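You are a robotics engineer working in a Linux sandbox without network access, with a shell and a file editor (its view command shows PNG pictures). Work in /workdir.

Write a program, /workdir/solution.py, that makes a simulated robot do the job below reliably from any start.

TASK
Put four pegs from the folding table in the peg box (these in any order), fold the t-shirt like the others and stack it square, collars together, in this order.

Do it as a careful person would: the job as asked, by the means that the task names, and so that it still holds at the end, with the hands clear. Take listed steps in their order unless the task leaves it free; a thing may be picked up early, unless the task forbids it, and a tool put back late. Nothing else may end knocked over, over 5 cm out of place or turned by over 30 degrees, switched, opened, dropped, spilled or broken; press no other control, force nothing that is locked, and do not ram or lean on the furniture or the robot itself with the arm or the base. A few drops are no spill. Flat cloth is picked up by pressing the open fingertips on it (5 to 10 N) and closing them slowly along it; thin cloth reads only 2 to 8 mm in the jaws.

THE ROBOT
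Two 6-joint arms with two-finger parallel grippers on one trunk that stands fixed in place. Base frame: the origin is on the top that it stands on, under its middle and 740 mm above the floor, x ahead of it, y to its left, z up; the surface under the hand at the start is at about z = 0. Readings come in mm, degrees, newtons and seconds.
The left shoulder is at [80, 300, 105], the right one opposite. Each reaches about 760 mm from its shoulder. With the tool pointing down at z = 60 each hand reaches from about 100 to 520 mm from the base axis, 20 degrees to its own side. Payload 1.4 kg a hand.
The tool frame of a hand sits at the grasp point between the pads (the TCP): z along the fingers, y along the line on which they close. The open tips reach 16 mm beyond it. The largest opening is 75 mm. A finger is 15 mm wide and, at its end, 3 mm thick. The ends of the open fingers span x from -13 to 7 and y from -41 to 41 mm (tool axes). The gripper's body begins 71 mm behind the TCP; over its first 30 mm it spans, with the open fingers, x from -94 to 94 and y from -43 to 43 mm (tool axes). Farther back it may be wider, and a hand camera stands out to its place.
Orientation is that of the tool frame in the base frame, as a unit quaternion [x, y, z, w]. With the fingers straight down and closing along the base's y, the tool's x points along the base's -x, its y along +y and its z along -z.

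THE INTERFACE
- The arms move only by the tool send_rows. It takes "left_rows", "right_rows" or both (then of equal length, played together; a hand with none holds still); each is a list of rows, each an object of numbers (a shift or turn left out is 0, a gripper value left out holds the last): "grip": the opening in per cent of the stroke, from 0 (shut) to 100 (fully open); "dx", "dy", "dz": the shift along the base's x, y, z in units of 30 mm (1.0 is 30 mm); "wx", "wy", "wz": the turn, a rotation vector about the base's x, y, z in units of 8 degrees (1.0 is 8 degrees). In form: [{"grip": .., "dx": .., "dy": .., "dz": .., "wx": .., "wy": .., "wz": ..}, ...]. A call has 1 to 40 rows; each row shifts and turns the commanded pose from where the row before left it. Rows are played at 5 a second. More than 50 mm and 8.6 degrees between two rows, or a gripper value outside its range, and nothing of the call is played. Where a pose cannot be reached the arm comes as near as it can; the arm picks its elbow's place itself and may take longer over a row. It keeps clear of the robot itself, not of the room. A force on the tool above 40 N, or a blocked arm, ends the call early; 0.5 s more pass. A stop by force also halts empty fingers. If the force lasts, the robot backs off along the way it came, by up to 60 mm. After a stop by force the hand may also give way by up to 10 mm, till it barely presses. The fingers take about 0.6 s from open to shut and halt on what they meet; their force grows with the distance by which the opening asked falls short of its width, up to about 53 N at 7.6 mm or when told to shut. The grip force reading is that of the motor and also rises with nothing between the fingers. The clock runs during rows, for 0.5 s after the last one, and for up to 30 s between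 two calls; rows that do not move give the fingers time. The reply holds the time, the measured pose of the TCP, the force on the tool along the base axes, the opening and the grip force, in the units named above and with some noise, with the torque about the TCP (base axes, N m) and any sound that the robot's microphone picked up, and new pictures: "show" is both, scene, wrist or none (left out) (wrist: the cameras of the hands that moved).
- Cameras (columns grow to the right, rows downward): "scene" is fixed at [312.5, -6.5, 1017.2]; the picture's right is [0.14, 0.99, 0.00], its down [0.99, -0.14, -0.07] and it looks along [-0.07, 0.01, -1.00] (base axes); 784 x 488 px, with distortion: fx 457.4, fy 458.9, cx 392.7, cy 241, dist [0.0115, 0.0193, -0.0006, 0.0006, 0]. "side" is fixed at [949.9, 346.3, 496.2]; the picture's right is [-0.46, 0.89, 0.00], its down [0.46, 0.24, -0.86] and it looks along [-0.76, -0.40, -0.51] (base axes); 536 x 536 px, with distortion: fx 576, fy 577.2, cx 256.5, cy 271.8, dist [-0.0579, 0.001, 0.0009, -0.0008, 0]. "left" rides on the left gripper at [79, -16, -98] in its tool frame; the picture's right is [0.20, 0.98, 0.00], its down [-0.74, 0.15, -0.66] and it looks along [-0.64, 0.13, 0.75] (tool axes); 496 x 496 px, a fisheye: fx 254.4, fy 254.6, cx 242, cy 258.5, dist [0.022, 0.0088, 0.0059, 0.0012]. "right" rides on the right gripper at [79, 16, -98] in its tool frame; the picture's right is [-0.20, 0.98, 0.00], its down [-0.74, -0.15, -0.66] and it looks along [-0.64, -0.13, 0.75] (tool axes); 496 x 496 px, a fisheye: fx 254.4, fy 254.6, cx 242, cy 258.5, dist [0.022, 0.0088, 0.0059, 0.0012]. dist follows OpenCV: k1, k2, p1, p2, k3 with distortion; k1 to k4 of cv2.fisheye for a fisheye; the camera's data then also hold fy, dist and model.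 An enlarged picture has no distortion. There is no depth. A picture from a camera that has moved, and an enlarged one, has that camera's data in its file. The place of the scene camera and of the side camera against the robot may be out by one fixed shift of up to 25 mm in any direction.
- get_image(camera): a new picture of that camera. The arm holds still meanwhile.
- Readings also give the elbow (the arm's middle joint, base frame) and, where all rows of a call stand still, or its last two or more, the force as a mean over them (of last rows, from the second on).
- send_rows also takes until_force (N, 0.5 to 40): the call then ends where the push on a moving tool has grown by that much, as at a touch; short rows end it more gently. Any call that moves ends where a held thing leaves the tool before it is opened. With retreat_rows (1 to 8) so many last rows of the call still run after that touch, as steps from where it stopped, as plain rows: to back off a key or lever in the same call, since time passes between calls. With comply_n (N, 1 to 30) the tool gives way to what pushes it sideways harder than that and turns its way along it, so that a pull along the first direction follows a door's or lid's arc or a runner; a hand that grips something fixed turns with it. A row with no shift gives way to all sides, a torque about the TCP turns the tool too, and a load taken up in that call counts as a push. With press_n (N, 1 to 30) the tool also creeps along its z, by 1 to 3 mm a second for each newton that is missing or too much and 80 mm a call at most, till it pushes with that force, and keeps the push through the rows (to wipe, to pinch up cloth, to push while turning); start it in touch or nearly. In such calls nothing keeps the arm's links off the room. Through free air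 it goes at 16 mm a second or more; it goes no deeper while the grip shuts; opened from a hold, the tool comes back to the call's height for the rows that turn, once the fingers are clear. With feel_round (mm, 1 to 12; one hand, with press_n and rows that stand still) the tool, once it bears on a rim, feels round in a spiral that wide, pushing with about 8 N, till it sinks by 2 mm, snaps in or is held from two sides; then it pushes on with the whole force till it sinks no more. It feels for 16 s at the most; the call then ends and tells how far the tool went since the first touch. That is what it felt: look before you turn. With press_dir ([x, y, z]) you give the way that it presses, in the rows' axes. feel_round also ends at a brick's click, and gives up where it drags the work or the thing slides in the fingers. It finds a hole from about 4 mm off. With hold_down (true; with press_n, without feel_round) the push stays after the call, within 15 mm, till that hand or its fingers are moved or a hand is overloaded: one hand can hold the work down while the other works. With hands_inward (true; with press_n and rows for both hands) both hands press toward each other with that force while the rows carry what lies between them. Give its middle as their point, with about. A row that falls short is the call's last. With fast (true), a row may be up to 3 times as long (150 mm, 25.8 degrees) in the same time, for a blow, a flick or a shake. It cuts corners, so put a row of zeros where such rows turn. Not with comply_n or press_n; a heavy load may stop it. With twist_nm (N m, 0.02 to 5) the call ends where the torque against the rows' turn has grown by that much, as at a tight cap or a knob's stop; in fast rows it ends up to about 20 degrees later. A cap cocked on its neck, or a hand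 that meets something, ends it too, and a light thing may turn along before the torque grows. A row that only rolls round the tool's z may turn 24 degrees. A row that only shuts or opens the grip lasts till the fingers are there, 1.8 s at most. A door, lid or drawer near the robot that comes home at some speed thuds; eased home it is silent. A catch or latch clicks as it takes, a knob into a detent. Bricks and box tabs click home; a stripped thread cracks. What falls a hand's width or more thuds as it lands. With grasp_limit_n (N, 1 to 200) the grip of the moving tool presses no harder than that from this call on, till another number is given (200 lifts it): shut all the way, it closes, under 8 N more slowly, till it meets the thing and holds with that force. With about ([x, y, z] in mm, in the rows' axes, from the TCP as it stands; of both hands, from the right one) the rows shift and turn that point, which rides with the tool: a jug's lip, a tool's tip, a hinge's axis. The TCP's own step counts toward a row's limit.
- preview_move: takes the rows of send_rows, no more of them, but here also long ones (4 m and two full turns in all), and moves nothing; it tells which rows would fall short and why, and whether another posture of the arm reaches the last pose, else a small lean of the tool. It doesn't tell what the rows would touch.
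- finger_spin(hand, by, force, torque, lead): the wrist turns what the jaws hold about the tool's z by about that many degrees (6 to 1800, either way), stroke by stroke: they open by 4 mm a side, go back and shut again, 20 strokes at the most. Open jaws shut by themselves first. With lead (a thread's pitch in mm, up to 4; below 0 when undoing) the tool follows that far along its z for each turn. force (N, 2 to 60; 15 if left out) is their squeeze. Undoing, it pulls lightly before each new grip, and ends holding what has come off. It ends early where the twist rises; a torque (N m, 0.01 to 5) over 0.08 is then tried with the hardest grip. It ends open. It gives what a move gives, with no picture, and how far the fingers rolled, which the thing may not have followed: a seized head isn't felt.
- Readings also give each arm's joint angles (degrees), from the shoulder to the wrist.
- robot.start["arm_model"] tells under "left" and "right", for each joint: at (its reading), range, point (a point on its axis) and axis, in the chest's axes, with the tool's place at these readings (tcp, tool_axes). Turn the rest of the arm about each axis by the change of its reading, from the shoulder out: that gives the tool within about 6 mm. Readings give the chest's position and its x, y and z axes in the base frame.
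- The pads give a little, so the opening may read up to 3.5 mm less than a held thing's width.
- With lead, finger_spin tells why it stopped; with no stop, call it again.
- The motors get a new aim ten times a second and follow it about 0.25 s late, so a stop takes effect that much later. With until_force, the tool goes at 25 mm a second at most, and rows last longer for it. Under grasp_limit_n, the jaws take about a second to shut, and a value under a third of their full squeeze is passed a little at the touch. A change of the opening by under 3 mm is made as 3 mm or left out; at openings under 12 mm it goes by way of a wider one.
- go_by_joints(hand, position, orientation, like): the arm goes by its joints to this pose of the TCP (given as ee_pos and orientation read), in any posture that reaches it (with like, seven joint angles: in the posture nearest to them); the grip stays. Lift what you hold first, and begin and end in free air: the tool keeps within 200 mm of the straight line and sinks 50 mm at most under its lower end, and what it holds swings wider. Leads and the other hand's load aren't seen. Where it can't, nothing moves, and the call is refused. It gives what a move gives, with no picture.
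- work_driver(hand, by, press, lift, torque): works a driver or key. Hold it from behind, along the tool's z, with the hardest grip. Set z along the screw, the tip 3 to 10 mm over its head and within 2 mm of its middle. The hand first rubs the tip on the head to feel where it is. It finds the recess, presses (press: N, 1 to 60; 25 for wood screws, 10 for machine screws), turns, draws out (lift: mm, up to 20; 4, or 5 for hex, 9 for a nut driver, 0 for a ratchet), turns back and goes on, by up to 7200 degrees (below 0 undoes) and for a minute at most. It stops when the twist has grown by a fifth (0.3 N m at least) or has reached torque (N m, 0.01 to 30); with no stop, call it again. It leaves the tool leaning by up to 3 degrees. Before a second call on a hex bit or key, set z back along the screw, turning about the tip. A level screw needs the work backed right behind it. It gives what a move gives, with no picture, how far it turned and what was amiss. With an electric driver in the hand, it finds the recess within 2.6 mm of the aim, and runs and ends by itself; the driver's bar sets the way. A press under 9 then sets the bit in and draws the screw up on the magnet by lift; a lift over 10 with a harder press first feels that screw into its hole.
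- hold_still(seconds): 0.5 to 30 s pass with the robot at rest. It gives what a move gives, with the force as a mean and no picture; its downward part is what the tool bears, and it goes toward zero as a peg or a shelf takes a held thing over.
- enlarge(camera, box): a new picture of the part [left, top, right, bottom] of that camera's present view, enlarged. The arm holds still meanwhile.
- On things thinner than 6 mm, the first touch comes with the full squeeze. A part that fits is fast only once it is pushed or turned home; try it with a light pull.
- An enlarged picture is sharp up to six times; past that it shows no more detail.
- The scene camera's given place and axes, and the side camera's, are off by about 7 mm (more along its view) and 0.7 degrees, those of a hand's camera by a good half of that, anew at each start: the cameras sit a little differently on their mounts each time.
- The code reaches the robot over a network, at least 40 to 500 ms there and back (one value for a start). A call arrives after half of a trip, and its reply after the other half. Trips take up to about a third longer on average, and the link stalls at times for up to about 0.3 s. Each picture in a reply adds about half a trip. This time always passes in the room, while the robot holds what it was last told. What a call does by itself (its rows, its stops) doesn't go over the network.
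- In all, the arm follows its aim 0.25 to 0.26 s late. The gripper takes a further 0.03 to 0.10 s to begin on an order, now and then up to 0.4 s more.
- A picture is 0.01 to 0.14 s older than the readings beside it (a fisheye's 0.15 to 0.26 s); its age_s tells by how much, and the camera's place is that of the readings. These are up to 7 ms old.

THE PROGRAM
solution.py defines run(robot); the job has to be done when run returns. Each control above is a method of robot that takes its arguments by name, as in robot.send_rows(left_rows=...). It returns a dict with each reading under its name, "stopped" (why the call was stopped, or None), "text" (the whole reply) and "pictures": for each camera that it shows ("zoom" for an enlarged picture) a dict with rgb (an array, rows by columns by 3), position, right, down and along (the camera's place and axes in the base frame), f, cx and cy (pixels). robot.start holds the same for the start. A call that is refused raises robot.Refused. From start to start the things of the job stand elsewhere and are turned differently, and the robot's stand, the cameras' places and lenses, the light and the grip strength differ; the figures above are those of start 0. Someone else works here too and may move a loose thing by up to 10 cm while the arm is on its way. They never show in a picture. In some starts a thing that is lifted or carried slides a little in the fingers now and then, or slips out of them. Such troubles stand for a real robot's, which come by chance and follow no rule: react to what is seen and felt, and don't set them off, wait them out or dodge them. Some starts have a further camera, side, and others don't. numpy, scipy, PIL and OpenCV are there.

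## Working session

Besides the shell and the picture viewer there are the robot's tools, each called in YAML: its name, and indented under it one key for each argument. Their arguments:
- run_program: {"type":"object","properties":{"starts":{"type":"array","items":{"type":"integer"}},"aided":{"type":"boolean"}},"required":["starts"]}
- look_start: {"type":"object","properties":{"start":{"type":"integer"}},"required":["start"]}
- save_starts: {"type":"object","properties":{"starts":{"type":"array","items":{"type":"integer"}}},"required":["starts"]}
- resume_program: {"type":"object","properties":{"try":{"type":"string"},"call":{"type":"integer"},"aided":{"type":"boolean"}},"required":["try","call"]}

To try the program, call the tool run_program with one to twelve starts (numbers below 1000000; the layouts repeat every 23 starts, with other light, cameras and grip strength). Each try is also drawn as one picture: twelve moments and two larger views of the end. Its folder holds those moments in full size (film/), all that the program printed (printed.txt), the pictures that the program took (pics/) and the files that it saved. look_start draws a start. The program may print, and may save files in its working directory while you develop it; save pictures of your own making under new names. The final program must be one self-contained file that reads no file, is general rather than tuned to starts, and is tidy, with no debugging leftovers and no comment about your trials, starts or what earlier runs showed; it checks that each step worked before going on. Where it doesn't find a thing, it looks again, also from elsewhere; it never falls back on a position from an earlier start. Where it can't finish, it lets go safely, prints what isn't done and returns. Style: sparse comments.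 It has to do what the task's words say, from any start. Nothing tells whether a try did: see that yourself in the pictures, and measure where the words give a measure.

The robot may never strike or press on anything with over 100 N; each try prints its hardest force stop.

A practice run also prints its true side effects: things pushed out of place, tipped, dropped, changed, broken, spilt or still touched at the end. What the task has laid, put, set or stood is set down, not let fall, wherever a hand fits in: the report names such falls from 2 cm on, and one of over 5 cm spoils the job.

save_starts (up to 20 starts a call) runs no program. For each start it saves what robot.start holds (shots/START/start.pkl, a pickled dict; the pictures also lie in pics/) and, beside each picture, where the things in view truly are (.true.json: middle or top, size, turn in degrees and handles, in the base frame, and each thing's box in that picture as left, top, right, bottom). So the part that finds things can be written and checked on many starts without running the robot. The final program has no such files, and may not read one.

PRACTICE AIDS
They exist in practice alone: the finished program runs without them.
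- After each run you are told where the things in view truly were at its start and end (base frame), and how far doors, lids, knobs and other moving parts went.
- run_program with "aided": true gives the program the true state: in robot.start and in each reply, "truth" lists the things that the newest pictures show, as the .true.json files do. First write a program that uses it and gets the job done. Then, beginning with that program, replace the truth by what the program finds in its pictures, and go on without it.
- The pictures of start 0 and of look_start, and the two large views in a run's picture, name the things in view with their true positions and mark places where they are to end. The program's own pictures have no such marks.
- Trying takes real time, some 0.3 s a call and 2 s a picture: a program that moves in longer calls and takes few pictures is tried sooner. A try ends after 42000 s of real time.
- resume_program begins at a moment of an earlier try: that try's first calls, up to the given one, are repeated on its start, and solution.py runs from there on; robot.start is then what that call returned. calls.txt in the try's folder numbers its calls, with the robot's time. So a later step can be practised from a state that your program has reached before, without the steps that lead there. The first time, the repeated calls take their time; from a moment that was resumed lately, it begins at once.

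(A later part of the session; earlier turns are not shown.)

```bash
cd /workdir; cat src/d_things.py src/f_shirt.py; cat src/devlog.py src/exp13.py
```

```text
TABLE = (704.0, 1004.0)
BOX = (140.0, 100.0, 40.0)
PILE_TOP = 42.0


def tints(view, z, table=None):
    """Brightness, redness and blueness against the table's wood, and where they are known."""
    rgb, seen = view.plan(z)
    if table is not None:
        seen &= table
    r, g, b = cv2.split(np.log(rgb))
    shades = np.stack([g, r - g, b - g])
    wood = seen & (r > g + 0.1) & (g > b) & (np.abs(GRID - (330, 0)) < 330).all(-1)
    level = np.median(shades[:, wood], 1) if wood.sum() > 200 else (4.7, 0.35, -0.4)
    return (*(shades - np.reshape(level, (3, 1, 1))), seen)


def find_table(views):
    """The table top as [[x0, y0], [x1, y1]]: where wood ends along its edges, with the robot standing on it."""
    wood, seen = np.zeros((2, *GRID.shape[:2]), bool)
    for view in views:
        _, red, blue, shown = tints(view, 0.0)
        red, blue = (cv2.GaussianBlur(c, (0, 0), 1.5) for c in (red, blue))
        shown &= ~seen & (view.slant() < 1.6)
        wood |= shown & np.where(blue < -0.3, (red > 0.02) & (red < 0.3), (np.abs(red + 0.25 * blue) < 0.07) & (blue < 0.4))
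        seen |= shown
    pad, band = 200, 20
    sums = cv2.integral(np.pad(np.where(seen, wood - 0.5, 0), pad))

    def total(low, high):
        return sums[high[0], high[1]] - sums[low[0], high[1]] - sums[high[0], low[1]] + sums[low[0], low[1]]

    fits = []
    for size in np.array([TABLE, TABLE[::-1]]):
        corners = np.stack(np.meshgrid(np.arange(-200, -30, CELL), np.arange(340 - size[1], -339, CELL)), -1).reshape(-1, 2)
        low, high = (pad + np.round(cell_of(c)).astype(int).T for c in (corners, corners + size))
        scores = 2 * total(low, high) - total(low + band, high - band) - total(low - band, high + band)
        fits.append((scores.max(), corners[scores.argmax()] + [(0, 0), size]))
    return max(fits, key=lambda fit: fit[0])[1]


def find_box(view, table, guess=None):
    """Centre and yaw of the green box, from its outline."""
    bright, red, blue, seen = tints(view, BOX[2] / 2, grown(table, 30))
    rgb = view.plan(BOX[2] / 2)[0]
    green = seen & (red < -0.3) & (rgb[..., 1] > 1.14 * rgb[..., 2]) & (rgb[..., 1] > 0.97 * rgb[..., 0])
    green = grown(grown(green, -2), 2)
    green &= largest(grown(green, 16), green)
    if green.sum() < 700:
        return None
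    cells = np.argwhere(green)
    hull = cv2.convexHull(place_of(cells).astype(np.float32))[:, 0]
    gain = np.where(filled(hull), 1.0, -1.0 * seen).astype(np.float32)
    rows = np.cumsum(gain, 1)

    def loss(x):
        corners = rectangle(x[:2], x[2], *BOX[:2]) - view.place[:2]
        scales = (view.place[2] - BOX[2] / 2) / (view.place[2] - np.array([0, BOX[2]]))
        outline = cv2.convexHull((view.place[:2] + np.vstack([corners * s for s in scales])).astype(np.float32), clockwise=True)[:, 0]
        ring = np.linspace(outline, np.roll(outline, -1, 0), 41).transpose(1, 0, 2)
        return float((sample(rows, (ring[:, 1:] + ring[:, :-1]) / 2 - (0, CELL / 2)) * np.diff(ring[..., 0])).sum()) * -1

    centre, _, yaw = cv2.minAreaRect(hull)
    starts = [np.r_[centre, yaw + turn] for turn in (0, 45, 90, 135)] + ([np.r_[guess[0], guess[1]]] if guess else [])
    fits = [optimize.minimize(loss, x, method='Nelder-Mead', options=dict(
        initial_simplex=np.vstack([x, x + 10 * np.eye(3)]), xatol=0.3, fatol=5)) for x in starts]
    best = min(fits, key=lambda fit: fit.fun).x
    return best[:2], best[2] if guess is None else guess[1] + wrap(best[2] - guess[1], 180)


def find_pegs(view, table):
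    """(centre, yaw) of the pale bars of a peg's size."""
    bright, red, blue, seen = tints(view, 13.0, table)
    smooth = cv2.GaussianBlur(bright, (0, 0), 0.7)
    ground = cv2.medianBlur(np.clip(128 + 80 * smooth, 0, 255).astype(np.uint8), 31)
    contrast = np.where(seen & (np.abs(red + 0.05) < 0.3) & (blue < 0.75), smooth - (ground - 128.0) / 80, 0)
    labels, count = ndimage.label(grown(grown(contrast > 0.14, 4), -4))
    bare = (np.abs(red - 0.02) < 0.18) & (np.abs(blue + 0.2) < 0.8) & (np.abs(bright + 0.2) < 0.9)
    pegs = []
    for index, window in enumerate(ndimage.find_objects(labels), 1):
        blob = labels[window] == index
        if not 80 < blob.sum() < 900:
            continue
        peak = np.percentile(contrast[window][blob], 85)
        points = GRID[window][blob & (contrast[window] > 0.5 * peak)]
        if peak < 0.22 or len(points) < 50 or np.median(red[window][blob]) < -0.24:
            continue
        axis = np.linalg.eigh(np.cov(points.T))[1][:, 1]
        frame = np.array([axis, (-axis[1], axis[0])])
        low, high = np.percentile(points @ frame.T, (0.5, 99.5), axis=0)
        centre = (low + high) / 2 @ frame
        ring = filled(rectangle(centre, heading(axis), 130, 70)) & ~filled(rectangle(centre, heading(axis), 100, 40)) & seen
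        if 62 < (high - low)[0] < 98 and 7 < (high - low)[1] < 26 and bare[ring].sum() > 0.45 * ring.sum():
            pegs.append((centre, heading(axis)))
    return pegs


def measure_packet(mask):
    """Centre, yaw, length and width of a folded shirt's outline."""
    points = GRID[mask]
    _, (a, b), yaw = cv2.minAreaRect(points.astype(np.float32))
    yaw += 0 if a > b else 90
    for _ in range(3):
        along, across = points @ way(yaw), points @ way(yaw + 90)
        stations = along.min() + np.ptp(along) * np.linspace(0.2, 0.8, 9)
        middles = [(c.max() + c.min()) / 2 for c in (across[np.abs(along - s) < 7] for s in stations)]
        yaw += math.degrees(np.polyfit(stations, middles, 1)[0])
    frame = np.array([way(yaw), way(yaw + 90)])
    low, high = np.percentile(points @ frame.T, (0.03, 99.97), axis=0)
    return (low + high) / 2 @ frame, yaw, *(high - low + CELL)


def pile_mask(view, table):
    bright, red, blue, seen = tints(view, PILE_TOP - 8)
    rgb = view.plan(PILE_TOP - 8)[0]
    warm = seen & (rgb[..., 0] > 1.03 * rgb[..., 1]) & (rgb[..., 1] > 1.15 * rgb[..., 2]) & (red > -0.36)
    yellow = np.where(warm, 0.2 * np.clip(bright, -1, 0.6) - red - 0.4 * np.maximum(blue, -1), 0).astype(np.float32)
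    broad = cv2.GaussianBlur(yellow * table, (0, 0), 14)
    mask = (cv2.GaussianBlur(yellow, (0, 0), 0.8) > max(0.1, 0.5 * broad.max())) & grown(table, 40)
    core = np.maximum(broad - 0.6 * broad.max(), 0)
    shades = cv2.GaussianBlur(np.dstack([red, np.maximum(blue, -0.8), bright]), (0, 0), 0.8)
    for refine in (True, True, False):
        mask = largest(grown(grown(ndimage.binary_fill_holes(grown(grown(mask, 4), -4)), -6), 6), core)
        if not refine or mask.sum() < 1500:
            break
        hull = filled(cv2.convexHull(GRID[mask].astype(np.float32))[:, 0])
        inside, outside = shades[grown(hull, -6) & warm], shades[grown(hull, 50) & ~grown(hull, 20) & warm & table]
        if min(len(inside), len(outside)) > 200:
            levels = np.median(inside, 0), np.median(outside, 0)
            axis = np.linalg.solve(np.cov(inside.T) + np.cov(outside.T) + np.diag([1e-4, 1e-3, 0.03]), levels[0] - levels[1])
            mask = warm & grown(hull, 35) & ((shades - sum(levels) / 2) @ axis > 0)
    return mask, bright, seen


def find_pile(view, table):
    """Centre, heading of the collar end, length and width of the pile's top shirt; None if it is cut off."""
    mask, bright, seen = pile_mask(view, table)
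    if mask.sum() < 5000 or (grown(mask, 6) & ~seen).sum() > 60:
        return None
    centre, yaw, length, width = measure_packet(mask)
    notch = filled(cv2.convexHull(GRID[mask].astype(np.float32))[:, 0]) & ~mask
    relief = np.abs(cv2.GaussianBlur(bright, (0, 0), 1.5) - cv2.GaussianBlur(bright, (0, 0), 5)) * grown(mask, -22)
    ends = [filled(rectangle(centre + s * way(yaw) * (length / 2 - 45), yaw, 90, 110)) for s in (1, -1)]
    votes = sum((cue[ends[0]].sum() - cue[ends[1]].sum()) / (cue[ends[0] | ends[1]].sum() + floor) for cue, floor in ((notch, 60), (relief, 1)))
    return centre, yaw + (0 if votes > 0 else 180), length, width


HALF_SHIRT = np.array([(0, 155), (272, 160), (260, 203), (345, 243), (392, 160), (432, 55), (420, 30), (416, 0)], float)
SHIRT = np.vstack([HALF_SHIRT, HALF_SHIRT[-2::-1] * (1, -1)])
SHIRT_LENGTH = 432.0


class Frame:
    """Coordinates along a heading (s) and to the left of it (u)."""

    def __init__(self, origin, head):
        self.origin, self.head = np.array(origin, float), head
        self.axes = np.array([way(head), way(head + 90)])

    def __call__(self, *su):
        return self.origin + np.squeeze(su) @ self.axes

    def of(self, points):
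        return (points - self.origin) @ self.axes.T


def cloth_in(view, table, z=4.0):
    """Where a view shows the shirt, where its white print, and where anything at all."""
    rgb, seen = view.plan(z)
    r, g, b = cv2.split(rgb)
    blue = grown(grown(seen & table & (b > 1.2 * r) & (b > 1.05 * g), -2), 2)
    within = ndimage.binary_fill_holes(grown(grown(blue, 20), -20))
    white = grown(grown(seen & within & ~blue & (r < 1.5 * b) & (g > 1.1 * np.median(g[blue] if blue.any() else g)), -2), 2)
    return blue | white, white, seen


def shirt_mask(view, table, z=4.0):
    return ndimage.binary_fill_holes(largest(cloth_in(view, table, z)[0]))


def outline(mask, tolerance=0.0):
    contour = max(cv2.findContours(mask.astype(np.uint8), cv2.RETR_EXTERNAL, cv2.CHAIN_APPROX_NONE)[0], key=len)
    return place_of((cv2.approxPolyDP(contour, tolerance / CELL, True) if tolerance else contour)[:, 0, ::-1])


def depth_in(mask):
    """Distance from the mask's edge, negative outside."""
    inner, outer = (cv2.distanceTransform(m.astype(np.uint8), cv2.DIST_L2, 5) for m in (mask, ~mask))
    return CELL * np.clip(np.where(mask, inner - 0.5, 0.5 - outer), -999, 999)


def along(corners, step=10.0):
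    return np.vstack([np.linspace(a, b, max(2, int(dist(a, b) / step))) for a, b in zip(corners, corners[1:])])


def inward(mask, point):
    points = GRID[mask]
    return unit(points[np.linalg.norm(points - point, axis=1) < 45].mean(0) - point)


def loose_end(mask):
    """The tip of the lobe that sticks out most from a heap, and by how much it does."""
    rim = outline(largest(grown(grown(mask, -12), 12)))
    beyond = -sample(depth_in(grown(grown(mask, -30), 30)), rim)
    return rim[beyond.argmax()], beyond.max()


def farthest(mask, point):
    rim = outline(mask)
    return rim[np.argmax(np.linalg.norm(rim - point, axis=1))]


def find_hem(mask, head, tolerance):
    """Frame in the middle of the hem, expected to head one way, and the hem's corners; None if no hem shows."""
    depth, found = depth_in(mask), []
    for left, right in itertools.permutations(outline(mask, 6), 2):
        half = dist(left, right) / 2
        hem = Frame((left + right) / 2, heading(left - right) - 90)
        if 120 < half < 170 and sample(depth, hem([(70, 0)] * 2))[0] > 40:
            misfit = sample(depth, hem(along([(110, half), (0, half), (0, -half), (110, -half)])))
            found.append((np.sqrt(np.mean(misfit ** 2)) + 0.12 * abs(half - 153) + 4 * (abs(wrap(hem.head - head)) > 40), hem, left, right))
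    best = min(found, key=lambda option: option[0], default=None)
    note('hem', best and (best[0], best[1].origin, best[1].head, dist(*best[2:])))  # dev
    return best[1:] if best and best[0] < tolerance else None


def register(mask, frame, pattern):
    """The frame moved so that a pattern, given in it, fits the outline."""
    depth = depth_in(mask) - CELL / 2
    fit = optimize.least_squares(lambda x: sample(depth, Frame(frame.origin + x[:2] - 100, frame.head + (x[2] - 100) / 3)(pattern)),
                                 np.full(3, 100.0), diff_step=0.01, loss='soft_l1', f_scale=3).x - 100
    return Frame(frame.origin + fit[:2], frame.head + fit[2] / 3)


def body_pattern():
    """The sides and the neck of the spread shirt."""
    pattern = along(np.vstack([SHIRT[-1:], SHIRT]))
    s, u = pattern.T
    return pattern[(s > 60) & ((s < 250) | (np.abs(u) < 120))]


def flaws(mask, hem):
    """How far the outline misses that of the spread shirt: at the body, at the sleeves and at the hem."""
    half = along(np.array([(45, 0), (45, 155), (250, 160), (385, 135), (432, 55), (416, 0)], float))
    depth, (s, u) = depth_in(mask), hem.of(outline(mask)).T
    body = max(-sample(depth, hem(np.vstack([half, half * (1, -1)]))).min(), -s.min(), s.max() - SHIRT_LENGTH)
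    return np.array([body, -sample(depth, hem([(315, 190), (315, -190)])).min(), np.percentile(s[np.abs(u) < 130], 30)])


def edges(mask, frame, stations):
    """The left and the right edge across a frame at stations along it."""
    s, u = frame.of(GRID[mask]).T
    cuts = [u[np.abs(s - station) < 6] for station in stations]
    return np.array([(cut.max(), cut.min()) if len(cut) else (0, 0) for cut in cuts]).T


class Packet:
    """The rectangle that a folded shirt's outline follows, heading for the fold, and how far anything sticks out of it."""

    def __init__(self, mask, head):
        centre, yaw, _, _ = measure_packet(mask)
        frame = Frame(centre, head + wrap(yaw - head, 90))
        for _ in range(2):
            s, u = frame.of(outline(mask)).T
            fold = (s > s.max() - 35) & (np.abs(u) < 60)
            sides = [(side * u > 0) & (s > s.min() + 45) & (s < s.max() - 20) for side in (1, -1)]
            slants = [-np.polyfit(u[fold], s[fold], 1)[0]] + [np.polyfit(s[side], u[side], 1)[0] for side in sides]
            low = np.array([np.percentile(s[(s < 0) & (np.abs(u) < 70)], 15), np.percentile(u[sides[1]], 35)])
            high = np.array([np.median(s[fold]), np.percentile(u[sides[0]], 65)])
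            frame = Frame(frame((low + high) / 2), frame.head + math.degrees(np.mean(slants)))
        self.frame, self.size = frame, high - low + CELL
        self.bulge = (np.abs(frame.of(outline(mask))) - self.size / 2).max()
        self.fill = (mask & filled(rectangle(frame.origin, frame.head, *self.size))).sum() * CELL ** 2 / self.size.prod()
        note('packet', frame, self.size, self.bulge, self.fill, np.degrees(slants))  # dev


import pickle, time
_LOG = []
_F = []
def _fmt(x):
    if isinstance(x, np.ndarray): return np.round(x, 1).tolist()
    if isinstance(x, (float, np.floating)): return round(float(x), 2)
    if isinstance(x, (list, tuple)): return [_fmt(y) for y in x]
    if isinstance(x, Frame): return _fmt([x.origin, x.head])
    if isinstance(x, dict): return {k: _fmt(y) for k, y in x.items()}
    return x
def note(*a):
    if not _F: _F.append(open('log.txt', 'w'))
    print(*(['mask'] if a[0] == 'mask' else [_fmt(x) for x in a]), file=_F[0], flush=True)
    if not str(a[0]).startswith('  #'): _LOG.append(('note', tuple(repr(x) if isinstance(x, (Exception, Frame)) else x for x in a), {}))
_call = Rig.call
_N = [0]
def _logged(self, name, **kw):
    t = time.time()
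    r = _call(self, name, **kw)
    _N[0] += 1
    notes = [l[:170] for l in r['text'].split('\n') if not l.startswith(('left_', 'right_', 'chest', 'time', 'left joints', 'right joints', 'taken', 'stops so far'))]
    hands = [h for h in HANDS if h + '_rows' in kw and h + '_ee_pos' in r]
    st = ' '.join(f"{h[0]}{np.round(self.pos(h)).astype(int).tolist()} w{r[h+'_width']} F{np.round(r[h+'_ft_force']).astype(int).tolist()}" for h in hands)
    n = len(kw[hands[0] + '_rows']) if hands else kw.get('camera', '')
    note(f"  #{_N[0]} t={r.get('time')} +{time.time()-t:.0f}s {name} {n} {st}", *notes)
    for x in r.get('truth') or []:
        if x['name'] == 'blue t-shirt' and name != 'preview_move' and r.get('pictures'): note('  # shirt', np.array(x['own_corners']).astype(int).tolist(), x['neck'], x['lies_open'])
    _LOG.append((name, kw, dict(r, call=_N[0], errors={h: self.arms[h].errors.copy() for h in HANDS}, scene_error=self.scene_error.copy(), aim={h: self.aim[h].copy() for h in HANDS},
                 reading={h: self.reading(h) for h in HANDS}, widths={h: self.width(h) for h in HANDS})))
    return r
Rig.call = _logged
def dump(robot):
    for e in _LOG:
        if e[0] in('get_image','enlarge'):
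            e[2]['pictures']={k:dict(p,rgb=cv2.imencode('.jpg',np.ascontiguousarray(p['rgb']),[cv2.IMWRITE_JPEG_QUALITY,95,cv2.IMWRITE_JPEG_SAMPLING_FACTOR,cv2.IMWRITE_JPEG_SAMPLING_FACTOR_444])[1].tobytes()) for k,p in e[2]['pictures'].items()}
    L=[(e[0],{},e[2]) if e[0]=='preview_move' else e for e in _LOG]
    with open('log.pkl', 'wb') as f: pickle.dump((robot.start, L), f)

def truth_now():
    T={}
    for e in _LOG[::-1]:
        if e[0] in('get_image','enlarge'):
            for t in e[2].get('truth') or []: T.setdefault(t['name'],t)
            break
    return T
def record(c,tag,p=None,radius=150):
    if p is not None: c.rig.peek(np.array(p,float),radius)
    note('TRUTH',tag,_N[0],[(n[:10],t['centre'],t.get('yaw')) for n,t in truth_now().items() if 'shirt' in n])
def snap(c):
    if 'side' in c.rig.robot.start['pictures']: c.rig.call('get_image',camera='side')
def checkpoint(c,tag):
    B=c.bench; rig=c.rig
    _LOG.append(('state',dict(tag=tag,call=_N[0],errors={h:rig.arms[h].errors for h in HANDS},scene_error=rig.scene_error,homes=rig.homes,limits=B.limits,pile=B.pile,box=B.box,box_home=B.box_home,
        home=(c.pile.home.origin,c.pile.home.head),rest=(c.pile.rest.origin,c.pile.rest.head),frame=(c.frame.origin,c.frame.head),stage=c.stage,held=c.held,aim=dict(rig.aim),sent=dict(rig.sent)),{}))
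    note('CHECKPOINT',tag,_N[0],round(time.time()-_T0[0]))
_T0=[time.time()]
def _wrap(cls,name,after=None,before=None):
    f=getattr(cls,name)
    def g(self,*a,**k):
        if before: before(self)
        r=f(self,*a,**k)
        if after: after(self,r)
        return r
    setattr(cls,name,g)
def _limit(minutes):
    def check(c):
        if time.time()-_T0[0]>minutes*60: raise Failed('time')
    return check
_wrap(Cloth,'spread',lambda c,r:checkpoint(c,'spread'))
_wrap(Folder,'fold_sides',lambda c,r:checkpoint(c,'strip'))
_wrap(Folder,'fold',lambda c,r:(checkpoint(c,'packet'),record(c,'packet')))
_wrap(Stacker,'lay_on_pile',lambda c,r:checkpoint(c,'stacked'),lambda c:checkpoint(c,'slid'))
_wrap(Pile,'locate',lambda P,r:note('TRUTH pile',P.frame,[(n[7],t['centre'],t['yaw']-90) for n,t in truth_now().items() if 'folded' in n]))


_RAMPS={(491,451):46,(424,407):36,(408,436):56,(706,-101):41,(691,-65):51,(460,422):61,(430,443):41,(429,423):51,(442,410):46,(720,-133):56,(681,-71):36,(363,375):61}
def _pick(c):
    global RAMP
    RAMP=float(_RAMPS[min(_RAMPS,key=lambda p:dist(p,c.bench.pile[0]))]); note('RAMP',RAMP)
_wrap(Cloth,'open_further',before=_limit(125))
_wrap(Stacker,'clear_space',lambda c,r:checkpoint(c,'heap'),_pick)
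_wrap(Stacker,'inspect',before=lambda c:checkpoint(c,'final'))
_expect=Folder.expect
def _lenient(self,excess,what):
    if 'square on' in what: return note('expect',what,excess)
    _expect(self,excess,what)
Folder.expect=_lenient
_run=run
def run(robot):
    _T0[0]=time.time(); note('BEGIN',time.strftime('%H:%M:%S',time.gmtime()))
    try: _run(robot); note('END',time.time()-_T0[0])
    except Exception as e:
        import traceback; note(traceback.format_exc()); print(repr(e)[:100])
    finally: dump(robot)
```

```bash
cd /workdir; cat src/b_rig.py; cat tmp/pic.py tmp/common.py tmp/lib.py tmp/pinchstat.py
```

```text
class Rig:
    """Plays paths of true waypoints as rows and keeps track of the commanded poses."""

    def __init__(self, robot):
        self.robot = robot
        self.last = robot.start
        self.arms = {hand: Arm(hand) for hand in HANDS}
        self.aim, self.sent = {}, {}
        self.scene_error = np.zeros(6)
        self.homes = {hand: self.reading(hand) for hand in HANDS}
        for hand in HANDS:
            self.sync(hand)

    def call(self, name, **args):
        reply = getattr(self.robot, name)(**args)
        if 'left_ee_pos' in reply:
            self.last = reply
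        return reply

    def reading(self, hand):
        return np.array(self.last[hand + '_ee_pos'], float), Rot.from_quat(self.last[hand + '_orientation']).as_matrix()

    def pos(self, hand):
        return self.arms[hand].true_pose(*self.reading(hand))[0]

    def width(self, hand):
        return float(self.last[hand + '_width'])

    def sync(self, hand, pose=None):
        self.sent[hand] = pose or self.reading(hand)
        self.aim[hand] = self.arms[hand].describe(*self.arms[hand].true_pose(*self.sent[hand]))

    def here(self, hand, z=None, shift=(0.0, 0.0)):
        w = self.aim[hand]
        return waypoint(w[:2] + shift, w[2] if z is None else z, w[3], w[4:])

    def track(self, paths, speeds):
        """Cuts paths with equally many waypoints into rows; also tells the row at which each leg begins."""
        knots = {h: [self.aim[h]] + [self.arms[h].within(w) for w in np.atleast_2d(p)] for h, p in paths.items()}
        track = {h: [k[0]] for h, k in knots.items()}
        lead, begins = next(iter(paths)), []
        for i, speed in enumerate(np.broadcast_to(speeds, len(knots[lead]) - 1)):
            begins.append(len(track[lead]) - 1)
            limit = (135.0, 23.0) if speed > 230 else (47.0, 8.0)
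            count = max(self.steps(k[i], k[i + 1], speed / 5, min(limit[1], max(8.0, speed / 22))) for k in knots.values())
            for j in range(1, count + 1):
                goal = {h: self.arms[h].within(k[i] + (k[i + 1] - k[i]) * j / count, 1.5) for h, k in knots.items()}
                parts = max(self.steps(track[h][-1], goal[h], *limit) for h in knots)
                for h in knots:
                    track[h] += list(np.linspace(track[h][-1], goal[h], parts + 1)[1:])
        return {h: t[1:] for h, t in track.items()}, begins

    @staticmethod
    def steps(a, b, length, angle):
        turn = max(np.linalg.norm(turn_between(attitude(a), attitude(b))), abs(b[3] - a[3]))
        return max(1, math.ceil(max(dist(a[:3], b[:3]) / length, turn / angle)))

    def rows(self, hand, poses):
        rows = []
        for (p, R), (q, S) in zip([self.sent[hand]] + poses, poses):
            values = np.r_[(q - p) / 30, turn_between(R, S) / 8]
            rows.append(dict(zip(('dx', 'dy', 'dz', 'wx', 'wy', 'wz'), map(float, values))))
        return rows

    def move(self, paths, speed=230.0, opening=None, rest=0, **options):
        """Follows the paths; speed and opening (mm) may be given per leg. Returns whether all rows ran."""
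        track, begins = self.track(paths, speed)
        orders = {row: w for row, w in zip(begins, opening if isinstance(opening, list) else [opening]) if w is not None}
        return self.play({h: t + t[-1:] * rest for h, t in track.items()}, orders, **options)

    def play(self, track, orders, **options):
        poses = {h: [self.arms[h].order(w) for w in t] for h, t in track.items()}
        rows = {h: self.rows(h, p) for h, p in poses.items()}
        for hand, (i, opening) in itertools.product(rows, orders.items()):
            rows[hand][i]['grip'] = float(np.clip(opening / 0.75, 0, 100))
        sizes = np.array([[math.hypot(r['dx'], r['dy'], r['dz']) * 30 / 49.8, math.hypot(r['wx'], r['wy'], r['wz']) * 8 / 8.55]
                          for hand_rows in rows.values() for r in hand_rows])
        if sizes.max() > 1:
            options['fast'] = True
        for first in range(0, len(sizes) // len(rows), 40):
            reply = self.call('send_rows', **{h + '_rows': r[first:first + 40] for h, r in rows.items()}, **options)
            cut_short = bool(reply.get('stopped')) or 'approached as far' in reply.get('text', '')
            for hand in rows:
                last = min(first + 40, len(rows[hand])) - 1
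                self.aim[hand], self.sent[hand] = track[hand][last], poses[hand][last]
                if cut_short:
                    self.sync(hand)
            if cut_short:
                return False
        return True

    def jaws(self, hand, opening, **options):
        return self.move({hand: self.here(hand)}, opening=opening, **options)

    def ways(self, goals, height=150.0, low=85.0):
        """(tight, legs) of plans for going to the goals, the best first: high or low, wide or drawn in, together or in turn."""
        routes = {hand: [] if hand in goals else [(0, None, self.arms[hand].sweep(self.aim[hand]))] for hand in HANDS}
        for drawn_in, z in itertools.product((False, True), (height, low)):
            for hand, goal in goals.items():
                arm = self.arms[hand]
                path = arm.route(self.aim[hand], goal, z, drawn_in) + [goal]
                swept = arm.sweep([self.aim[hand]] + path)
                routes[hand].append((40 * (z < height) + 30 * drawn_in + 4 * max(0, 6 - arm.room(swept)) ** 2, path, swept))
            found = []
            for both in itertools.product(*routes.values()):
                costs, paths, swept = (dict(zip(HANDS, values)) for values in zip(*both))
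                plans = [([{h: paths[h] for h in goals}], gaps_between(*swept.values()))]
                for one, other in itertools.permutations(goals, 2):
                    gaps = np.r_[gaps_between(swept[one], swept[other][0]), gaps_between(swept[one][-1], swept[other])]
                    plans.append(([{one: paths[one]}, {other: paths[other]}], gaps))
                found += [(np.sum(np.maximum(36 - gaps, 0) ** 2) + 40 * len(legs) + sum(costs.values()), gaps.min() < 55, legs)
                          for legs, gaps in plans]
            found.sort(key=lambda option: option[0])
            if found[0][0] < 100:
                break
        beginnings = {}
        for _, tight, legs in found:
            beginnings.setdefault(tuple(map(id, legs[0].values())), (tight, legs))
        return list(beginnings.values())

    def passable(self, legs):
        """Whether the robot lets the arms take these legs, one after the other, from where they are."""
        track = {hand: [] for leg in legs for hand in leg}
        for leg in legs:
            count = len(next(iter(leg.values())))
            for hand, path in track.items():
                path += list(leg.get(hand, (path[-1:] or [self.aim[hand]]) * count))
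        rows = {h + '_rows': self.rows(h, [self.arms[h].order(self.arms[h].within(w)) for w in t]) for h, t in track.items()}
        try:
            return 'fall short' not in self.call('preview_move', **rows)['text']
        except self.robot.Refused:
            return False

    def travel(self, goals, height=150.0, **options):
        """Goes over everything on the table to the goals."""
        for attempt in range(5):
            plans = self.ways(goals, height, 85.0 if attempt < 2 else 65.0)
            open_ways = (legs for tight, legs in plans[attempt // 3:][:16] if not (tight or attempt) or self.passable(legs))
            if all(self.move(paths, speed=430, **options) for paths in next(open_ways, plans[attempt % len(plans)][1])):
                return True
        return False

    def park(self, hands=HANDS):
        goals = {h: waypoint((112, 590 * SIDE[h]), 200, 80 * SIDE[h]) for h in hands}
        goals = {h: w for h, w in goals.items() if dist(self.aim[h][:3], w[:3]) > 25}
        if goals:
            self.travel(goals, rest=1)
        for hand in goals:
            if dist(self.reading(hand)[0], self.sent[hand][0]) > 5:
                self.sync(hand)

    def put_down(self):
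        """Lowers whatever a hand still holds, and lets go of it."""
        for hand in HANDS:
            self.sync(hand)
            if 0.4 < self.width(hand) < 20:
                self.move({hand: self.here(hand, 18)}, speed=100, until_force=12)
                self.move({hand: [self.here(hand), self.here(hand, 120)]}, speed=100, opening=[30, None])

    def can_follow(self, paths):
        """Whether the arms, coming from where they are, take these waypoints without meeting the robot or the chair."""
        if any(self.arms[h].chair_room(self.arms[h].sweep(path)) < 0 for h, path in paths.items()):
            return False
        return self.passable(self.ways({h: path[0] for h, path in paths.items()})[0][1] + [paths])

    def scene_view(self, region=None):
        """A picture of the scene camera, enlarged to a region's corners where those are given."""
        picture = self.robot.start['pictures']['scene']
        if region is not None:
            pixels = View(picture).moved(self.scene_error).pixels(np.c_[region, np.zeros(len(region))])
            size = np.array(picture['rgb'].shape[1::-1]) - 1
            box = np.r_[np.clip(pixels.min(0), 0, size - 80), np.clip(pixels.max(0), 80, size)]
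            picture = self.call('enlarge', camera='scene', box=[int(v) for v in box])['pictures']['zoom']
        else:
            picture = self.call('get_image', camera='scene')['pictures']['scene']
        return View(picture).moved(self.scene_error)

    def wrist_view(self, hand):
        picture = self.call('get_image', camera=hand)['pictures'][hand]
        view = View(picture)
        view.hide_gripper(*self.reading(hand), self.width(hand))
        return view.on_arm(self.arms[hand], *self.reading(hand))

    def peek(self, point, radius, hands=HANDS):
        """A wrist picture of a round patch of the table, from as straight above as an arm can manage."""
        ring = np.array([at(point + radius * way(a), 20) for a in range(0, 360, 30)])
        options = []
        for hand in hands:
            arm, picture = self.arms[hand], self.robot.start['pictures'][hand]
            p, R = self.homes[hand]
            lens = View(picture)
            lens.hide_gripper(p, R, 0)
            az = arm.radial(point)
            for back, z, roll in itertools.product(range(-120, 281, 50), (160, 230, 300), (0, 45, -45, 90, -90)):
                w = arm.fitted(waypoint(point - back * way(az), z, az + roll))
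                if w is None or arm.span(point) - back < 210 or dist(w[:2], (0, 0)) < 200:
                    continue
                if arm.off_fence(w) < 260 and arm.chair_room(arm.sweep(w)) < 20:
                    continue
                turn = attitude(w) @ R.T
                view = View(picture, w[:3] + turn @ (lens.place - p), turn @ lens.axes)
                u, v = np.clip(view.pixels(ring), 0, len(lens.clear) - 1).astype(int).T
                missed = np.mean((lens.clear[v, u] == 0) | (np.minimum(u, v) < 8) | (np.maximum(u, v) > len(lens.clear) - 9))
                options.append((np.sum((ring - view.place) ** 2, 1).max() / view.place[2] ** 1.5 * (1 + 12 * missed), hand, w))
        if not options:
            return None
        _, hand, w = min(options, key=lambda option: option[0])
        self.park([OTHER[hand]])
        self.travel({hand: w}, opening=0, rest=1)
        return self.wrist_view(hand)
from lib import *
from v2 import view_of
import functools
@functools.lru_cache(4)
def rl(run,s): return runlog(run,s)
def entry(run,s,call): return next(e for e in rl(run,s)[1] if e[0]!='note' and e[2].get('call')==call)
def raw(run,s,call):
    e=entry(run,s,call); return label(next(iter(e[2]['pictures'].values()))['rgb'],f'{s}:{call}')
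def top(run,s,call,box=(110,620,-280,280),z=4,res=1.0):
    e=entry(run,s,call); v=view_of(e[2],e[1]['camera']); X,Y=np.meshgrid(np.arange(box[1],box[0],-res),np.arange(box[3],box[2],-res),indexing='ij')
    im=cv2.remap(v.picture['rgb'],v.pixels(np.dstack([X,Y,X*0+z])).astype(np.float32),None,cv2.INTER_CUBIC)
    for t in e[2].get('truth') or []:
        if t['name']=='blue t-shirt':
            for p,c in zip(t['own_corners']+[t['neck']],((255,255,0),(255,160,0),(0,255,0),(0,255,255),(255,0,255))):
                q=(int((box[3]-p[1])/res),int((box[1]-p[0])/res)); cv2.circle(im,q,3,c,-1); cv2.putText(im,str(int(p[2])),(q[0]+5,q[1]),0,.4,c,1)
    return label(im,f'{s}:{call}')
def calls(run,s,cam=None): return [(e[2]['call'],e[1]['camera']) for e in rl(run,s)[1] if e[0] in('get_image','enlarge') and (cam is None or e[1]['camera']==cam)]
import pickle,cv2,numpy as np,json
def load(s): return pickle.load(open(f'/workdir/shots/{s}/start.pkl','rb'))
def truth(s,c='scene'): return json.load(open(f'/workdir/shots/{s}/pics/000_{c}.true.json'))['things']
def project(cam,P):
    P=np.asarray(P,float); d=P-np.asarray(cam['position'])
    x=d@np.asarray(cam['right']); y=d@np.asarray(cam['down']); z=d@np.asarray(cam['along'])
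    k=cam.get('dist'); fy=cam.get('fy',cam['f'])
    if cam.get('model')=='fisheye':
        r=np.hypot(x,y)+1e-9; t=np.arctan2(r,z); t2=t*t
        s=t*(1+t2*(k[0]+t2*(k[1]+t2*(k[2]+t2*k[3]))))/r; a=x*s; b=y*s
    else:
        z=np.maximum(z,1e-3); a=x/z; b=y/z
        if k is not None:
            r2=np.minimum(a*a+b*b,2); g=1+r2*(k[0]+r2*(k[1]+r2*k[4]))
            a,b=a*g+2*k[2]*a*b+k[3]*(r2+2*a*a), b*g+k[2]*(r2+2*b*b)+2*k[3]*a*b
    return np.stack([cam['f']*a+cam['cx'],fy*b+cam['cy']],-1)
def top(cam,z=0,x0=-100,x1=1000,y0=-700,y1=700,res=2.):
    xs=np.arange(x1,x0,-res); ys=np.arange(y1,y0,-res)
    X,Y=np.meshgrid(xs,ys,indexing='ij'); uv=project(cam,np.stack([X,Y,np.full_like(X,z)],-1)).astype(np.float32)
    return cv2.remap(cam['rgb'],uv[...,0],uv[...,1],cv2.INTER_LINEAR)
class _Lazy(dict):
    def __getitem__(self,k):
        v=dict.__getitem__(self,k)
        return cv2.imdecode(np.frombuffer(v,np.uint8),1) if isinstance(v,bytes) else v
def runlog(run,s):
    st,L=pickle.load(open(f'/workdir/runs/{run}_start{s}/log.pkl','rb'))
    for e in L:
        if e[0] in('get_image','enlarge'): e[2]['pictures']={k:_Lazy(p) for k,p in e[2]['pictures'].items()}
    return st,L
def sheet(ims,cols,path='/workdir/tmp/a.png',h=None):
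    h=h or ims[0].shape[0]; ims=[cv2.resize(i,(int(round(i.shape[1]*h/i.shape[0])),h),interpolation=cv2.INTER_AREA) for i in ims]
    rows=[np.hstack(ims[i:i+cols]) for i in range(0,len(ims),cols)]; w=max(r.shape[1] for r in rows)
    cv2.imwrite(path,np.vstack([np.pad(r,((0,0),(0,w-r.shape[1]),(0,0))) for r in rows])[:,:,::-1])
def label(im,t):
    im=np.ascontiguousarray(im).copy(); cv2.putText(im,str(t),(4,18),0,0.6,(255,255,0),2); return im
import os
for _f in ('a','b'):
    if os.path.exists(f'/workdir/tmp/{_f}.png'): os.remove(f'/workdir/tmp/{_f}.png')
import sys,glob; sys.path.insert(0,'/workdir/tmp')
from common import *
import time
for f in sorted(glob.glob('/workdir/src/[a-j]_*.py')): exec(compile(open(f).read(),f,'exec'))
def show(a,x0=-80,x1=900,y0=-660,y1=660):
    a=np.asarray(a)
    if a.dtype==bool: a=a*255.
    if a.ndim==2: a=np.dstack([a]*3)
    i0,j0=cell_of((x0,y0)).astype(int); i1,j1=cell_of((x1,y1)).astype(int)
    return np.ascontiguousarray(np.clip(a[i0:i1,j0:j1],0,255).astype(np.uint8)[::-1,::-1])
def draw(im,pts,col=(255,0,0),closed=True):
    cv2.polylines(im,[np.round(cell_of(pts)[:,::-1]*16).astype(np.int32)],closed,col,1,cv2.LINE_8,4)
def dot(im,p,col=(255,0,0),r=3): cv2.circle(im,tuple(np.round(cell_of(p)[::-1]).astype(int).tolist()),r,col,-1)
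def tmask(lim): return ((GRID>lim[0])&(GRID<lim[1])).all(-1)
import re,glob,sys,ast,numpy as np
rows=[]
for f in sorted(sum((glob.glob(f'/workdir/runs/{r}_*/log.txt') for r in sys.argv[1:]),[])):
    L=open(f).read().split('\n'); stage=''
    for i,l in enumerate(L):
        if l.startswith('stage'): stage=l.split()[1]
        if l.startswith('CHECKPOINT'): stage=l.split()[1]+'>'
        if l.startswith('pinch {'):
            g=ast.literal_eval(l[6:]); j=next((k for k in range(i,min(i+12,len(L))) if L[k].startswith('lacking')),None)
            if j is None or not L[j+1].startswith('  #'): continue
            off=ast.literal_eval(L[j][L[j].rindex('{'):])
            for h,w in g.items():
                m=re.search(' '+h[0]+r'\[([-\d, ]+)\] w([\d.]+) F\[([-\d, ]+)\]',L[j+1])
                if not m: continue
                span=np.hypot(w[0]-60,w[1]-(300 if h=='left' else -300))
                rows.append((f[14:25],stage,h,span,w[2],float(m[2]),int(m[3].split(',')[2]),off[h],w))
print(len(rows))
for lo,hi in ((0,250),(250,350),(350,450),(450,520),(520,700)):
    r=[x for x in rows if lo<=x[3]<hi and x[4]<45]
    if r: print(lo,hi,len(r),'empty',sum(x[5]<0.4 for x in r),'Fz',np.percentile([x[6] for x in r],(10,50,90)),'w',np.percentile([x[5] for x in r],(10,50,90)).round(1),'dz',np.percentile([x[7][2] for x in r],(10,50,90)).round(),'dxy',np.percentile([np.hypot(*x[7][:2]) for x in r],(50,90)).round())
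for x in rows:
    if x[5]<0.4 and x[4]<45: print(x[0],x[1],x[2],round(x[3]),'F',x[6],x[7],x[8])
```

```bash
cd /workdir; ls runs | tail -40 | tr '\n' ' '; ls runs/021_start130; grep -n -E "CHECKPOINT|pinch|lacking|carry failed|turned|SPOILT|spoilt|expect" runs/021_start130/log.txt | cut -c1-220 | sed -n 1,70p
```

```text
017_start65 017_start67 017_start68 018_start69 018_start70 018_start71 018_start72 018_start73 018_start75 018_start76 018_start77 018_start82 018_start87 018_start88 018_start90 019_start100 019_start105 019_start106 019_start110 019_start112 019_start113 019_start92 019_start93 019_start95 019_start96 019_start98 019_start99 020_start73 021_start117 021_start120 021_start124 021_start125 021_start126 021_start127 021_start130 021_start131 021_start132 021_start134 021_start135 021_start137 calls.txt
film
film.png
log.pkl
log.txt
pics
printed.txt
solution.py
193:CHECKPOINT heap 106 741
205:pinch {'left': [313.9, 273.5, 16.0, 62.0, 0.0, 0.0]}
208:lacking 0 {'left': 0.0} {'left': [0.3, -1.0, 4.7]}
222:pinch {'left': [470.9, 145.7, 16.0, -46.8, 0.0, 0.0], 'right': [237.4, -224.8, 16.0, -17.3, 0.0, 0.0]}
225:lacking 0 {'left': 0.0, 'right': 0.0} {'left': [1.9, -0.2, 0.1], 'right': [1.5, 0.6, 2.7]}
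244:pinch {'left': [531.1, 88.0, 17.1, -77.5, 5.2, -23.4], 'right': [249.6, -232.4, 16.0, -11.4, 0.0, 0.0]}
247:lacking 0 {'left': 0.0, 'right': 0.0} {'left': [2.8, -0.3, -0.6], 'right': [1.5, -0.1, 2.7]}
270:pinch {'left': [539.5, 139.0, 16.9, 88.5, -0.3, -12.0], 'right': [530.9, -144.0, 16.5, -91.5, 0.2, 6.0]}
273:lacking 0 {'left': 0.0, 'right': 0.0} {'left': [2.4, 0.8, -0.8], 'right': [2.2, 2.5, 0.4]}
289:CHECKPOINT spread 155 2765
292:pinch {'left': [449.6, 213.1, 16.0, 0.3, 0.0, 0.0], 'right': [151.5, 144.6, 19.7, 180.3, -0.1, 12.0]}
297:lacking 0 {'left': 0.0, 'right': 0.0} {'left': [0.4, 0.8, -0.1], 'right': [1.0, 6.9, 2.8]}
300:lacking 1 {'right': 0.0} {'right': [3.7, 7.5, 3.5]}
303:lacking 2 {'right': 0.0} {'right': [6.8, 7.8, 4.7]}
306:carry failed time: 390.1
321:SPOILT Spoilt('the cloth slipped or the arm was stopped')
334:pinch {'right': [175.2, -97.9, 16.0, 141.3, -0.0, 0.0]}
338:lacking 0 {'right': 0.0} {'right': [1.8, 2.4, 3.8]}
352:pinch {'left': [303.7, 178.1, 16.0, 5.3, 0.0, 0.0], 'right': [495.2, -245.3, 16.0, 45.2, 0.0, 0.0]}
355:lacking 0 {'left': 0.0, 'right': 0.0} {'left': [1.8, 2.1, 2.4], 'right': [-1.9, 2.5, 1.9]}
372:pinch {'left': [248.1, 234.7, 16.0, 42.4, 0.0, 0.0], 'right': [507.2, -118.8, 16.9, 57.0, 6.5, 10.1]}
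375:lacking 0 {'left': 0.0, 'right': 0.0} {'left': [1.7, 2.3, 4.8], 'right': [-1.1, 5.3, 0.0]}
393:pinch {'left': [516.0, 161.2, 16.0, 93.7, -0.0, 0.0], 'right': [535.9, -116.2, 16.9, -86.3, -0.8, 12.0]}
396:lacking 0 {'left': 0.0, 'right': 0.0} {'left': [0.6, 0.9, -0.2], 'right': [2.8, 0.3, 0.2]}
412:CHECKPOINT spread 219 6158
415:pinch {'left': [464.2, 227.4, 16.0, 2.5, 0.0, 0.0], 'right': [148.6, 139.3, 19.7, 182.5, -0.5, 12.0]}
419:lacking 0 {'left': 0.0, 'right': 0.0} {'left': [0.7, 2.2, -0.7], 'right': [2.1, 5.8, 3.7]}
422:turned {'left': [0.0, 5.5, 2.8], 'right': [2.2, -0.7, 2.8]}
430:expect the left side is not folded straight -12.94
433:pinch {'right': [446.9, -215.7, 16.0, -2.9, 0.0, 0.0], 'left': [137.8, -128.9, 20.6, -182.9, -12.6, -11.4]}
438:lacking 0 {'right': 0.0, 'left': 0.0} {'right': [2.1, -0.5, 0.5], 'left': [0.8, -0.9, 5.0]}
441:turned {'right': [0.6, -3.6, 2.8], 'left': [1.2, 3.9, 1.8]}
443:CHECKPOINT strip 237 6593
450:expect the sides are not folded straight -11.9
453:pinch {'left': [529.8, 85.3, 16.5, -44.9, 25.5, -25.4], 'right': [527.8, -71.2, 16.5, 45.1, 25.4, 25.5]}
456:lacking 0 {'left': 0.0, 'right': 0.0} {'left': [5.5, -0.8, 0.8], 'right': [6.9, 4.4, 1.0]}
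459:turned {'left': [5.0, -3.8, 7.4], 'right': [3.9, 4.6, 5.5]}
467:expect the collar is not folded over straight -16.71
468:CHECKPOINT packet 249 6897
556:CHECKPOINT slid 292 7167
564:pinch {'left': [294.1, 78.7, 16.9, -89.3, 0.2, -12.0], 'right': [300.1, -73.1, 16.5, 90.7, -0.5, 36.0]}
568:lacking 0 {'left': 0.0, 'right': 0.0} {'left': [-1.5, -2.0, 8.5], 'right': [6.3, 6.8, 6.6]}
595:expect the t-shirt does not lie square on the pile -5.01
604:CHECKPOINT stacked 316 7545
705:CHECKPOINT final 366 8411
```

```bash
cd /workdir; sed -n 285,308p runs/021_start130/log.txt | cut -c1-260; sed -n 412,441p runs/021_start130/log.txt | cut -c1-260; sed -n 1,120p src/a_kin.py
```

```text
  # shirt [[147, -150, 10], [140, 160, 14], [454, 226, 1], [506, -183, 15]] [566.0, 0.0, 2.0] 0.95
mask
stage hem False
open [10.8, -0.6, -3.7] [140.5, 8.7] -1.67
CHECKPOINT spread 155 2765
try 25.2 [2.63, 22.57]
  #156 t=None +11s preview_move   every row is in reach
pinch {'left': [449.6, 213.1, 16.0, 0.3, 0.0, 0.0], 'right': [151.5, 144.6, 19.7, 180.3, -0.1, 12.0]}
  #157 t=None +2s preview_move   every row is in reach
  #158 t=370.7 +9s send_rows 10 l[446, 213, 63] w35.2 F[-3, 0, -1]
  #159 t=375.3 +15s send_rows 18 r[152, 146, 77] w34.5 F[0, 4, 3]
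  #160 t=377.1 +26s send_rows 5 l[450, 214, 16] w35.2 F[4, -1, 7] r[153, 152, 23] w34.5 F[0, 2, 9]
lacking 0 {'left': 0.0, 'right': 0.0} {'left': [0.4, 0.8, -0.1], 'right': [1.0, 6.9, 2.8]}
  #161 t=378.9 +67s send_rows 5 l[450, 204, 16] w3.2 F[1, 2, 6] r[154, 144, 19] w0.0 F[0, 3, 4]
  #162 t=380.8 +88s send_rows 6 r[155, 152, 23] w41.4 F[0, 2, 10]
lacking 1 {'right': 0.0} {'right': [3.7, 7.5, 3.5]}
  #163 t=382.7 +89s send_rows 5 r[156, 145, 19] w0.0 F[1, 8, 5]
  #164 t=384.6 +88s send_rows 6 r[158, 152, 24] w47.4 F[0, 4, 10]
lacking 2 {'right': 0.0} {'right': [6.8, 7.8, 4.7]}
  #165 t=386.4 +60s send_rows 5 r[158, 145, 19] w1.6 F[1, 5, 7]
  #166 t=390.1 +115s send_rows 14 l[451, -10, 34] w3.2 F[0, 0, 0] r[154, 54, 29] w0.0 F[-1, 1, 1]
carry failed time: 390.1
left_ee_pos: [453.8, -4.1, 35.6]
left_orientation: [-0.007, 0.996, -0.056, 0.069]
CHECKPOINT spread 219 6158
try 25.27 [2.69, 22.58]
  #220 t=None +10s preview_move   every row is in reach
pinch {'left': [464.2, 227.4, 16.0, 2.5, 0.0, 0.0], 'right': [148.6, 139.3, 19.7, 182.5, -0.5, 12.0]}
  #221 t=None +1s preview_move   every row is in reach
  #222 t=531.6 +11s send_rows 18 l[464, 230, 66] w35.2 F[-12, 2, -4] r[148, 141, 75] w35.4 F[0, 2, 3]
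  #223 t=533.4 +15s send_rows 5 l[465, 230, 15] w35.2 F[4, -1, 7] r[151, 145, 23] w35.4 F[1, 1, 7]
lacking 0 {'left': 0.0, 'right': 0.0} {'left': [0.7, 2.2, -0.7], 'right': [2.1, 5.8, 3.7]}
  #224 t=535.1 +38s send_rows 5 l[465, 220, 16] w3.7 F[-1, 1, 4] r[152, 139, 20] w0.9 F[-1, 3, 4]
  #225 t=538.7 +78s send_rows 14 l[475, -10, 32] w3.7 F[0, 0, 0] r[155, 44, 32] w0.9 F[1, 5, 1]
turned {'left': [0.0, 5.5, 2.8], 'right': [2.2, -0.7, 2.8]}
  #226 t=540.5 +36s send_rows 5 l[475, -22, 81] w25.5 F[-1, 2, -3] r[156, 34, 81] w26.0 F[-2, -2, -3]
  #227 t=None +1s preview_move   every row is in reach
  #228 t=545.5 +12s send_rows 19 l[114, 593, 199] w25.5 F[0, 1, 1] r[114, -591, 201] w26.0 F[1, 2, -1]
  #229 t=None +3s enlarge scene  1.45 times; it has an f, cx and cy of its own
  # shirt [[126, -139, 21], [151, 37, 9], [471, -30, 25], [468, -226, 7]] [557.0, -1.0, 2.0] 0.77
mask
left folded [[128.5, 9.2], -0.64] [7.1, 5.7, 2.4, 3.1, 5.7]
expect the left side is not folded straight -12.94
try 32.33 [2.65, 29.68]
  #230 t=None +9s preview_move   every row is in reach
pinch {'right': [446.9, -215.7, 16.0, -2.9, 0.0, 0.0], 'left': [137.8, -128.9, 20.6, -182.9, -12.6, -11.4]}
  #231 t=None +1s preview_move   every row is in reach
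  #232 t=552.9 +7s send_rows 10 r[446, -217, 64] w35.0 F[6, 1, 2]
  #233 t=557.5 +12s send_rows 18 l[138, -126, 77] w34.5 F[0, 0, 3]
  #234 t=559.3 +19s send_rows 5 l[139, -130, 26] w34.5 F[-2, 3, 10] r[449, -216, 16] w35.0 F[6, 1, 8]
lacking 0 {'right': 0.0, 'left': 0.0} {'right': [2.1, -0.5, 0.5], 'left': [0.8, -0.9, 5.0]}
  #235 t=561.5 +56s send_rows 5 l[139, -125, 23] w2.8 F[-1, -2, 6] r[449, -205, 17] w3.0 F[0, -1, 6]
  #236 t=565.1 +80s send_rows 14 l[144, -22, 31] w2.8 F[0, -1, 1] r[460, 26, 32] w2.8 F[9, 6, 2]
turned {'right': [0.6, -3.6, 2.8], 'left': [1.2, 3.9, 1.8]}
"""Puts the pegs in their box, then spreads, folds and stacks the t-shirt."""
import contextlib
import functools
import itertools
import math

import cv2
import numpy as np
from scipy import interpolate, ndimage, optimize
from scipy.spatial.transform import Rotation as Rot

HANDS = ('left', 'right')
SIDE = {'left': 1.0, 'right': -1.0}
OTHER = {'left': 'right', 'right': 'left'}
UP = np.array([0.0, 0.0, 1.0])
MISREADINGS = (ArithmeticError, LookupError, TypeError, ValueError, cv2.error)


class Failed(Exception):
    """A step that could not be completed."""


def unit(v):
    v = np.asarray(v, float)
    return v / max(np.linalg.norm(v), 1e-9)


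def dist(a, b):
    return float(np.linalg.norm(np.asarray(a, float) - np.asarray(b, float)))


def at(p, z):
    return np.array([p[0], p[1], z], float)


def heading(v):
    return math.degrees(math.atan2(v[1], v[0]))


def way(deg):
    return np.array([math.cos(math.radians(deg)), math.sin(math.radians(deg))])


def wrap(deg, period=360.0):
    return (deg + period / 2) % period - period / 2


def rot_z(deg):
    c, s = way(deg)
    return np.array([[c, -s, 0], [s, c, 0], [0, 0, 1]])


def rot_y(deg):
    c, s = way(deg)
    return np.array([[c, 0, s], [0, 1, 0], [-s, 0, c]])


def rot_x(deg):
    c, s = way(deg)
    return np.array([[1, 0, 0], [0, c, -s], [0, s, c]])


def rotation(vector):
    return cv2.Rodrigues(np.radians(np.asarray(vector, float)))[0]


def turn_between(A, B):
    return Rot.from_matrix(B @ A.T).as_rotvec(degrees=True)


def waypoint(p, z, yaw=0.0, lean=(0.0, 0.0)):
    """[x, y, z, yaw, lean x, lean y]: the jaws close across the yaw, the fingers point along the lean."""
    return np.array([p[0], p[1], z, yaw, lean[0], lean[1]], float)


def raised(w, z):
    return waypoint(w, z, w[3], w[4:])


def moved(w, start, goal):
    """A waypoint that rides along from one pose (centre, heading) to another."""
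    spin = rot_z(goal[1] - start[1])[:2, :2]
    return waypoint(goal[0] + spin @ (w[:2] - start[0]), w[2], w[3] + goal[1] - start[1], spin @ w[4:])


def attitude(w):
    toward = heading(w[4:])
    return rot_z(toward) @ rot_y(180 - math.hypot(w[4], w[5])) @ rot_z(toward - w[3])


def tip_drop(w, opening):
    """How far the lowest point of the fingertips lies under the TCP."""
    down = -attitude(w)[2]
    return 16 * down[2] + 6 * abs(down[0]) + (opening / 2 + 2) * abs(down[1])


def fingertips(w, opening):
    return w[:3] + np.array([(0, opening / 2 + 2, 16), (0, -opening / 2 - 2, 16)]) @ attitude(w).T


class Arm:
    """Kinematics of one arm, with the measured errors of its joints, its camera mount and its place."""
    UPPER, FORE, WRIST, BEND = 264.1, 252.2, 74.1, 13.76
    TOOL = np.array([44.0, 0.0, 166.2])
    LOW = np.array([-148.0, -88, 30, -88, 2, -118])
    HIGH = np.array([173.0, 118, 175, 88, 178, 118])
    GRIPPER = np.array([(-44, 0, -130), *itertools.product((-72, -44, -16), (-22, 22), [-88]), (0, 0, -45), (0, 0, -15),
                        (0, 0, 8), (85, -17, -105), (50, -10, -115)], float)
    FINGERS = np.array([(x, y, z) for z, back, half in ((-20, -33, 9), (-40, -50, 13), (-60, -80, 17)) for x in (7, back) for y in (-half, half)])
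    SHELL = np.vstack([FINGERS, list(itertools.product((-94, -67, -40, -12, 15), (-43, 0, 43), (-71, -101))),
                       (79, -16, -98) + 17 * np.vstack([np.eye(3), -np.eye(3)])])
    RADII = np.array([42] * 4 + [47] * 4 + [40] * 7 + [44] * 2 + [35] + [20] * 6 + [16, 14, 10, 19, 10], float)

    def __init__(self, hand):
        self.side = SIDE[hand]
        self.base = np.array([60.0, 300.0 * self.side])
        self.errors = np.zeros(18)
        self.fence = np.array([2000.0, 2000.0])

    def joints(self, p, R):
```

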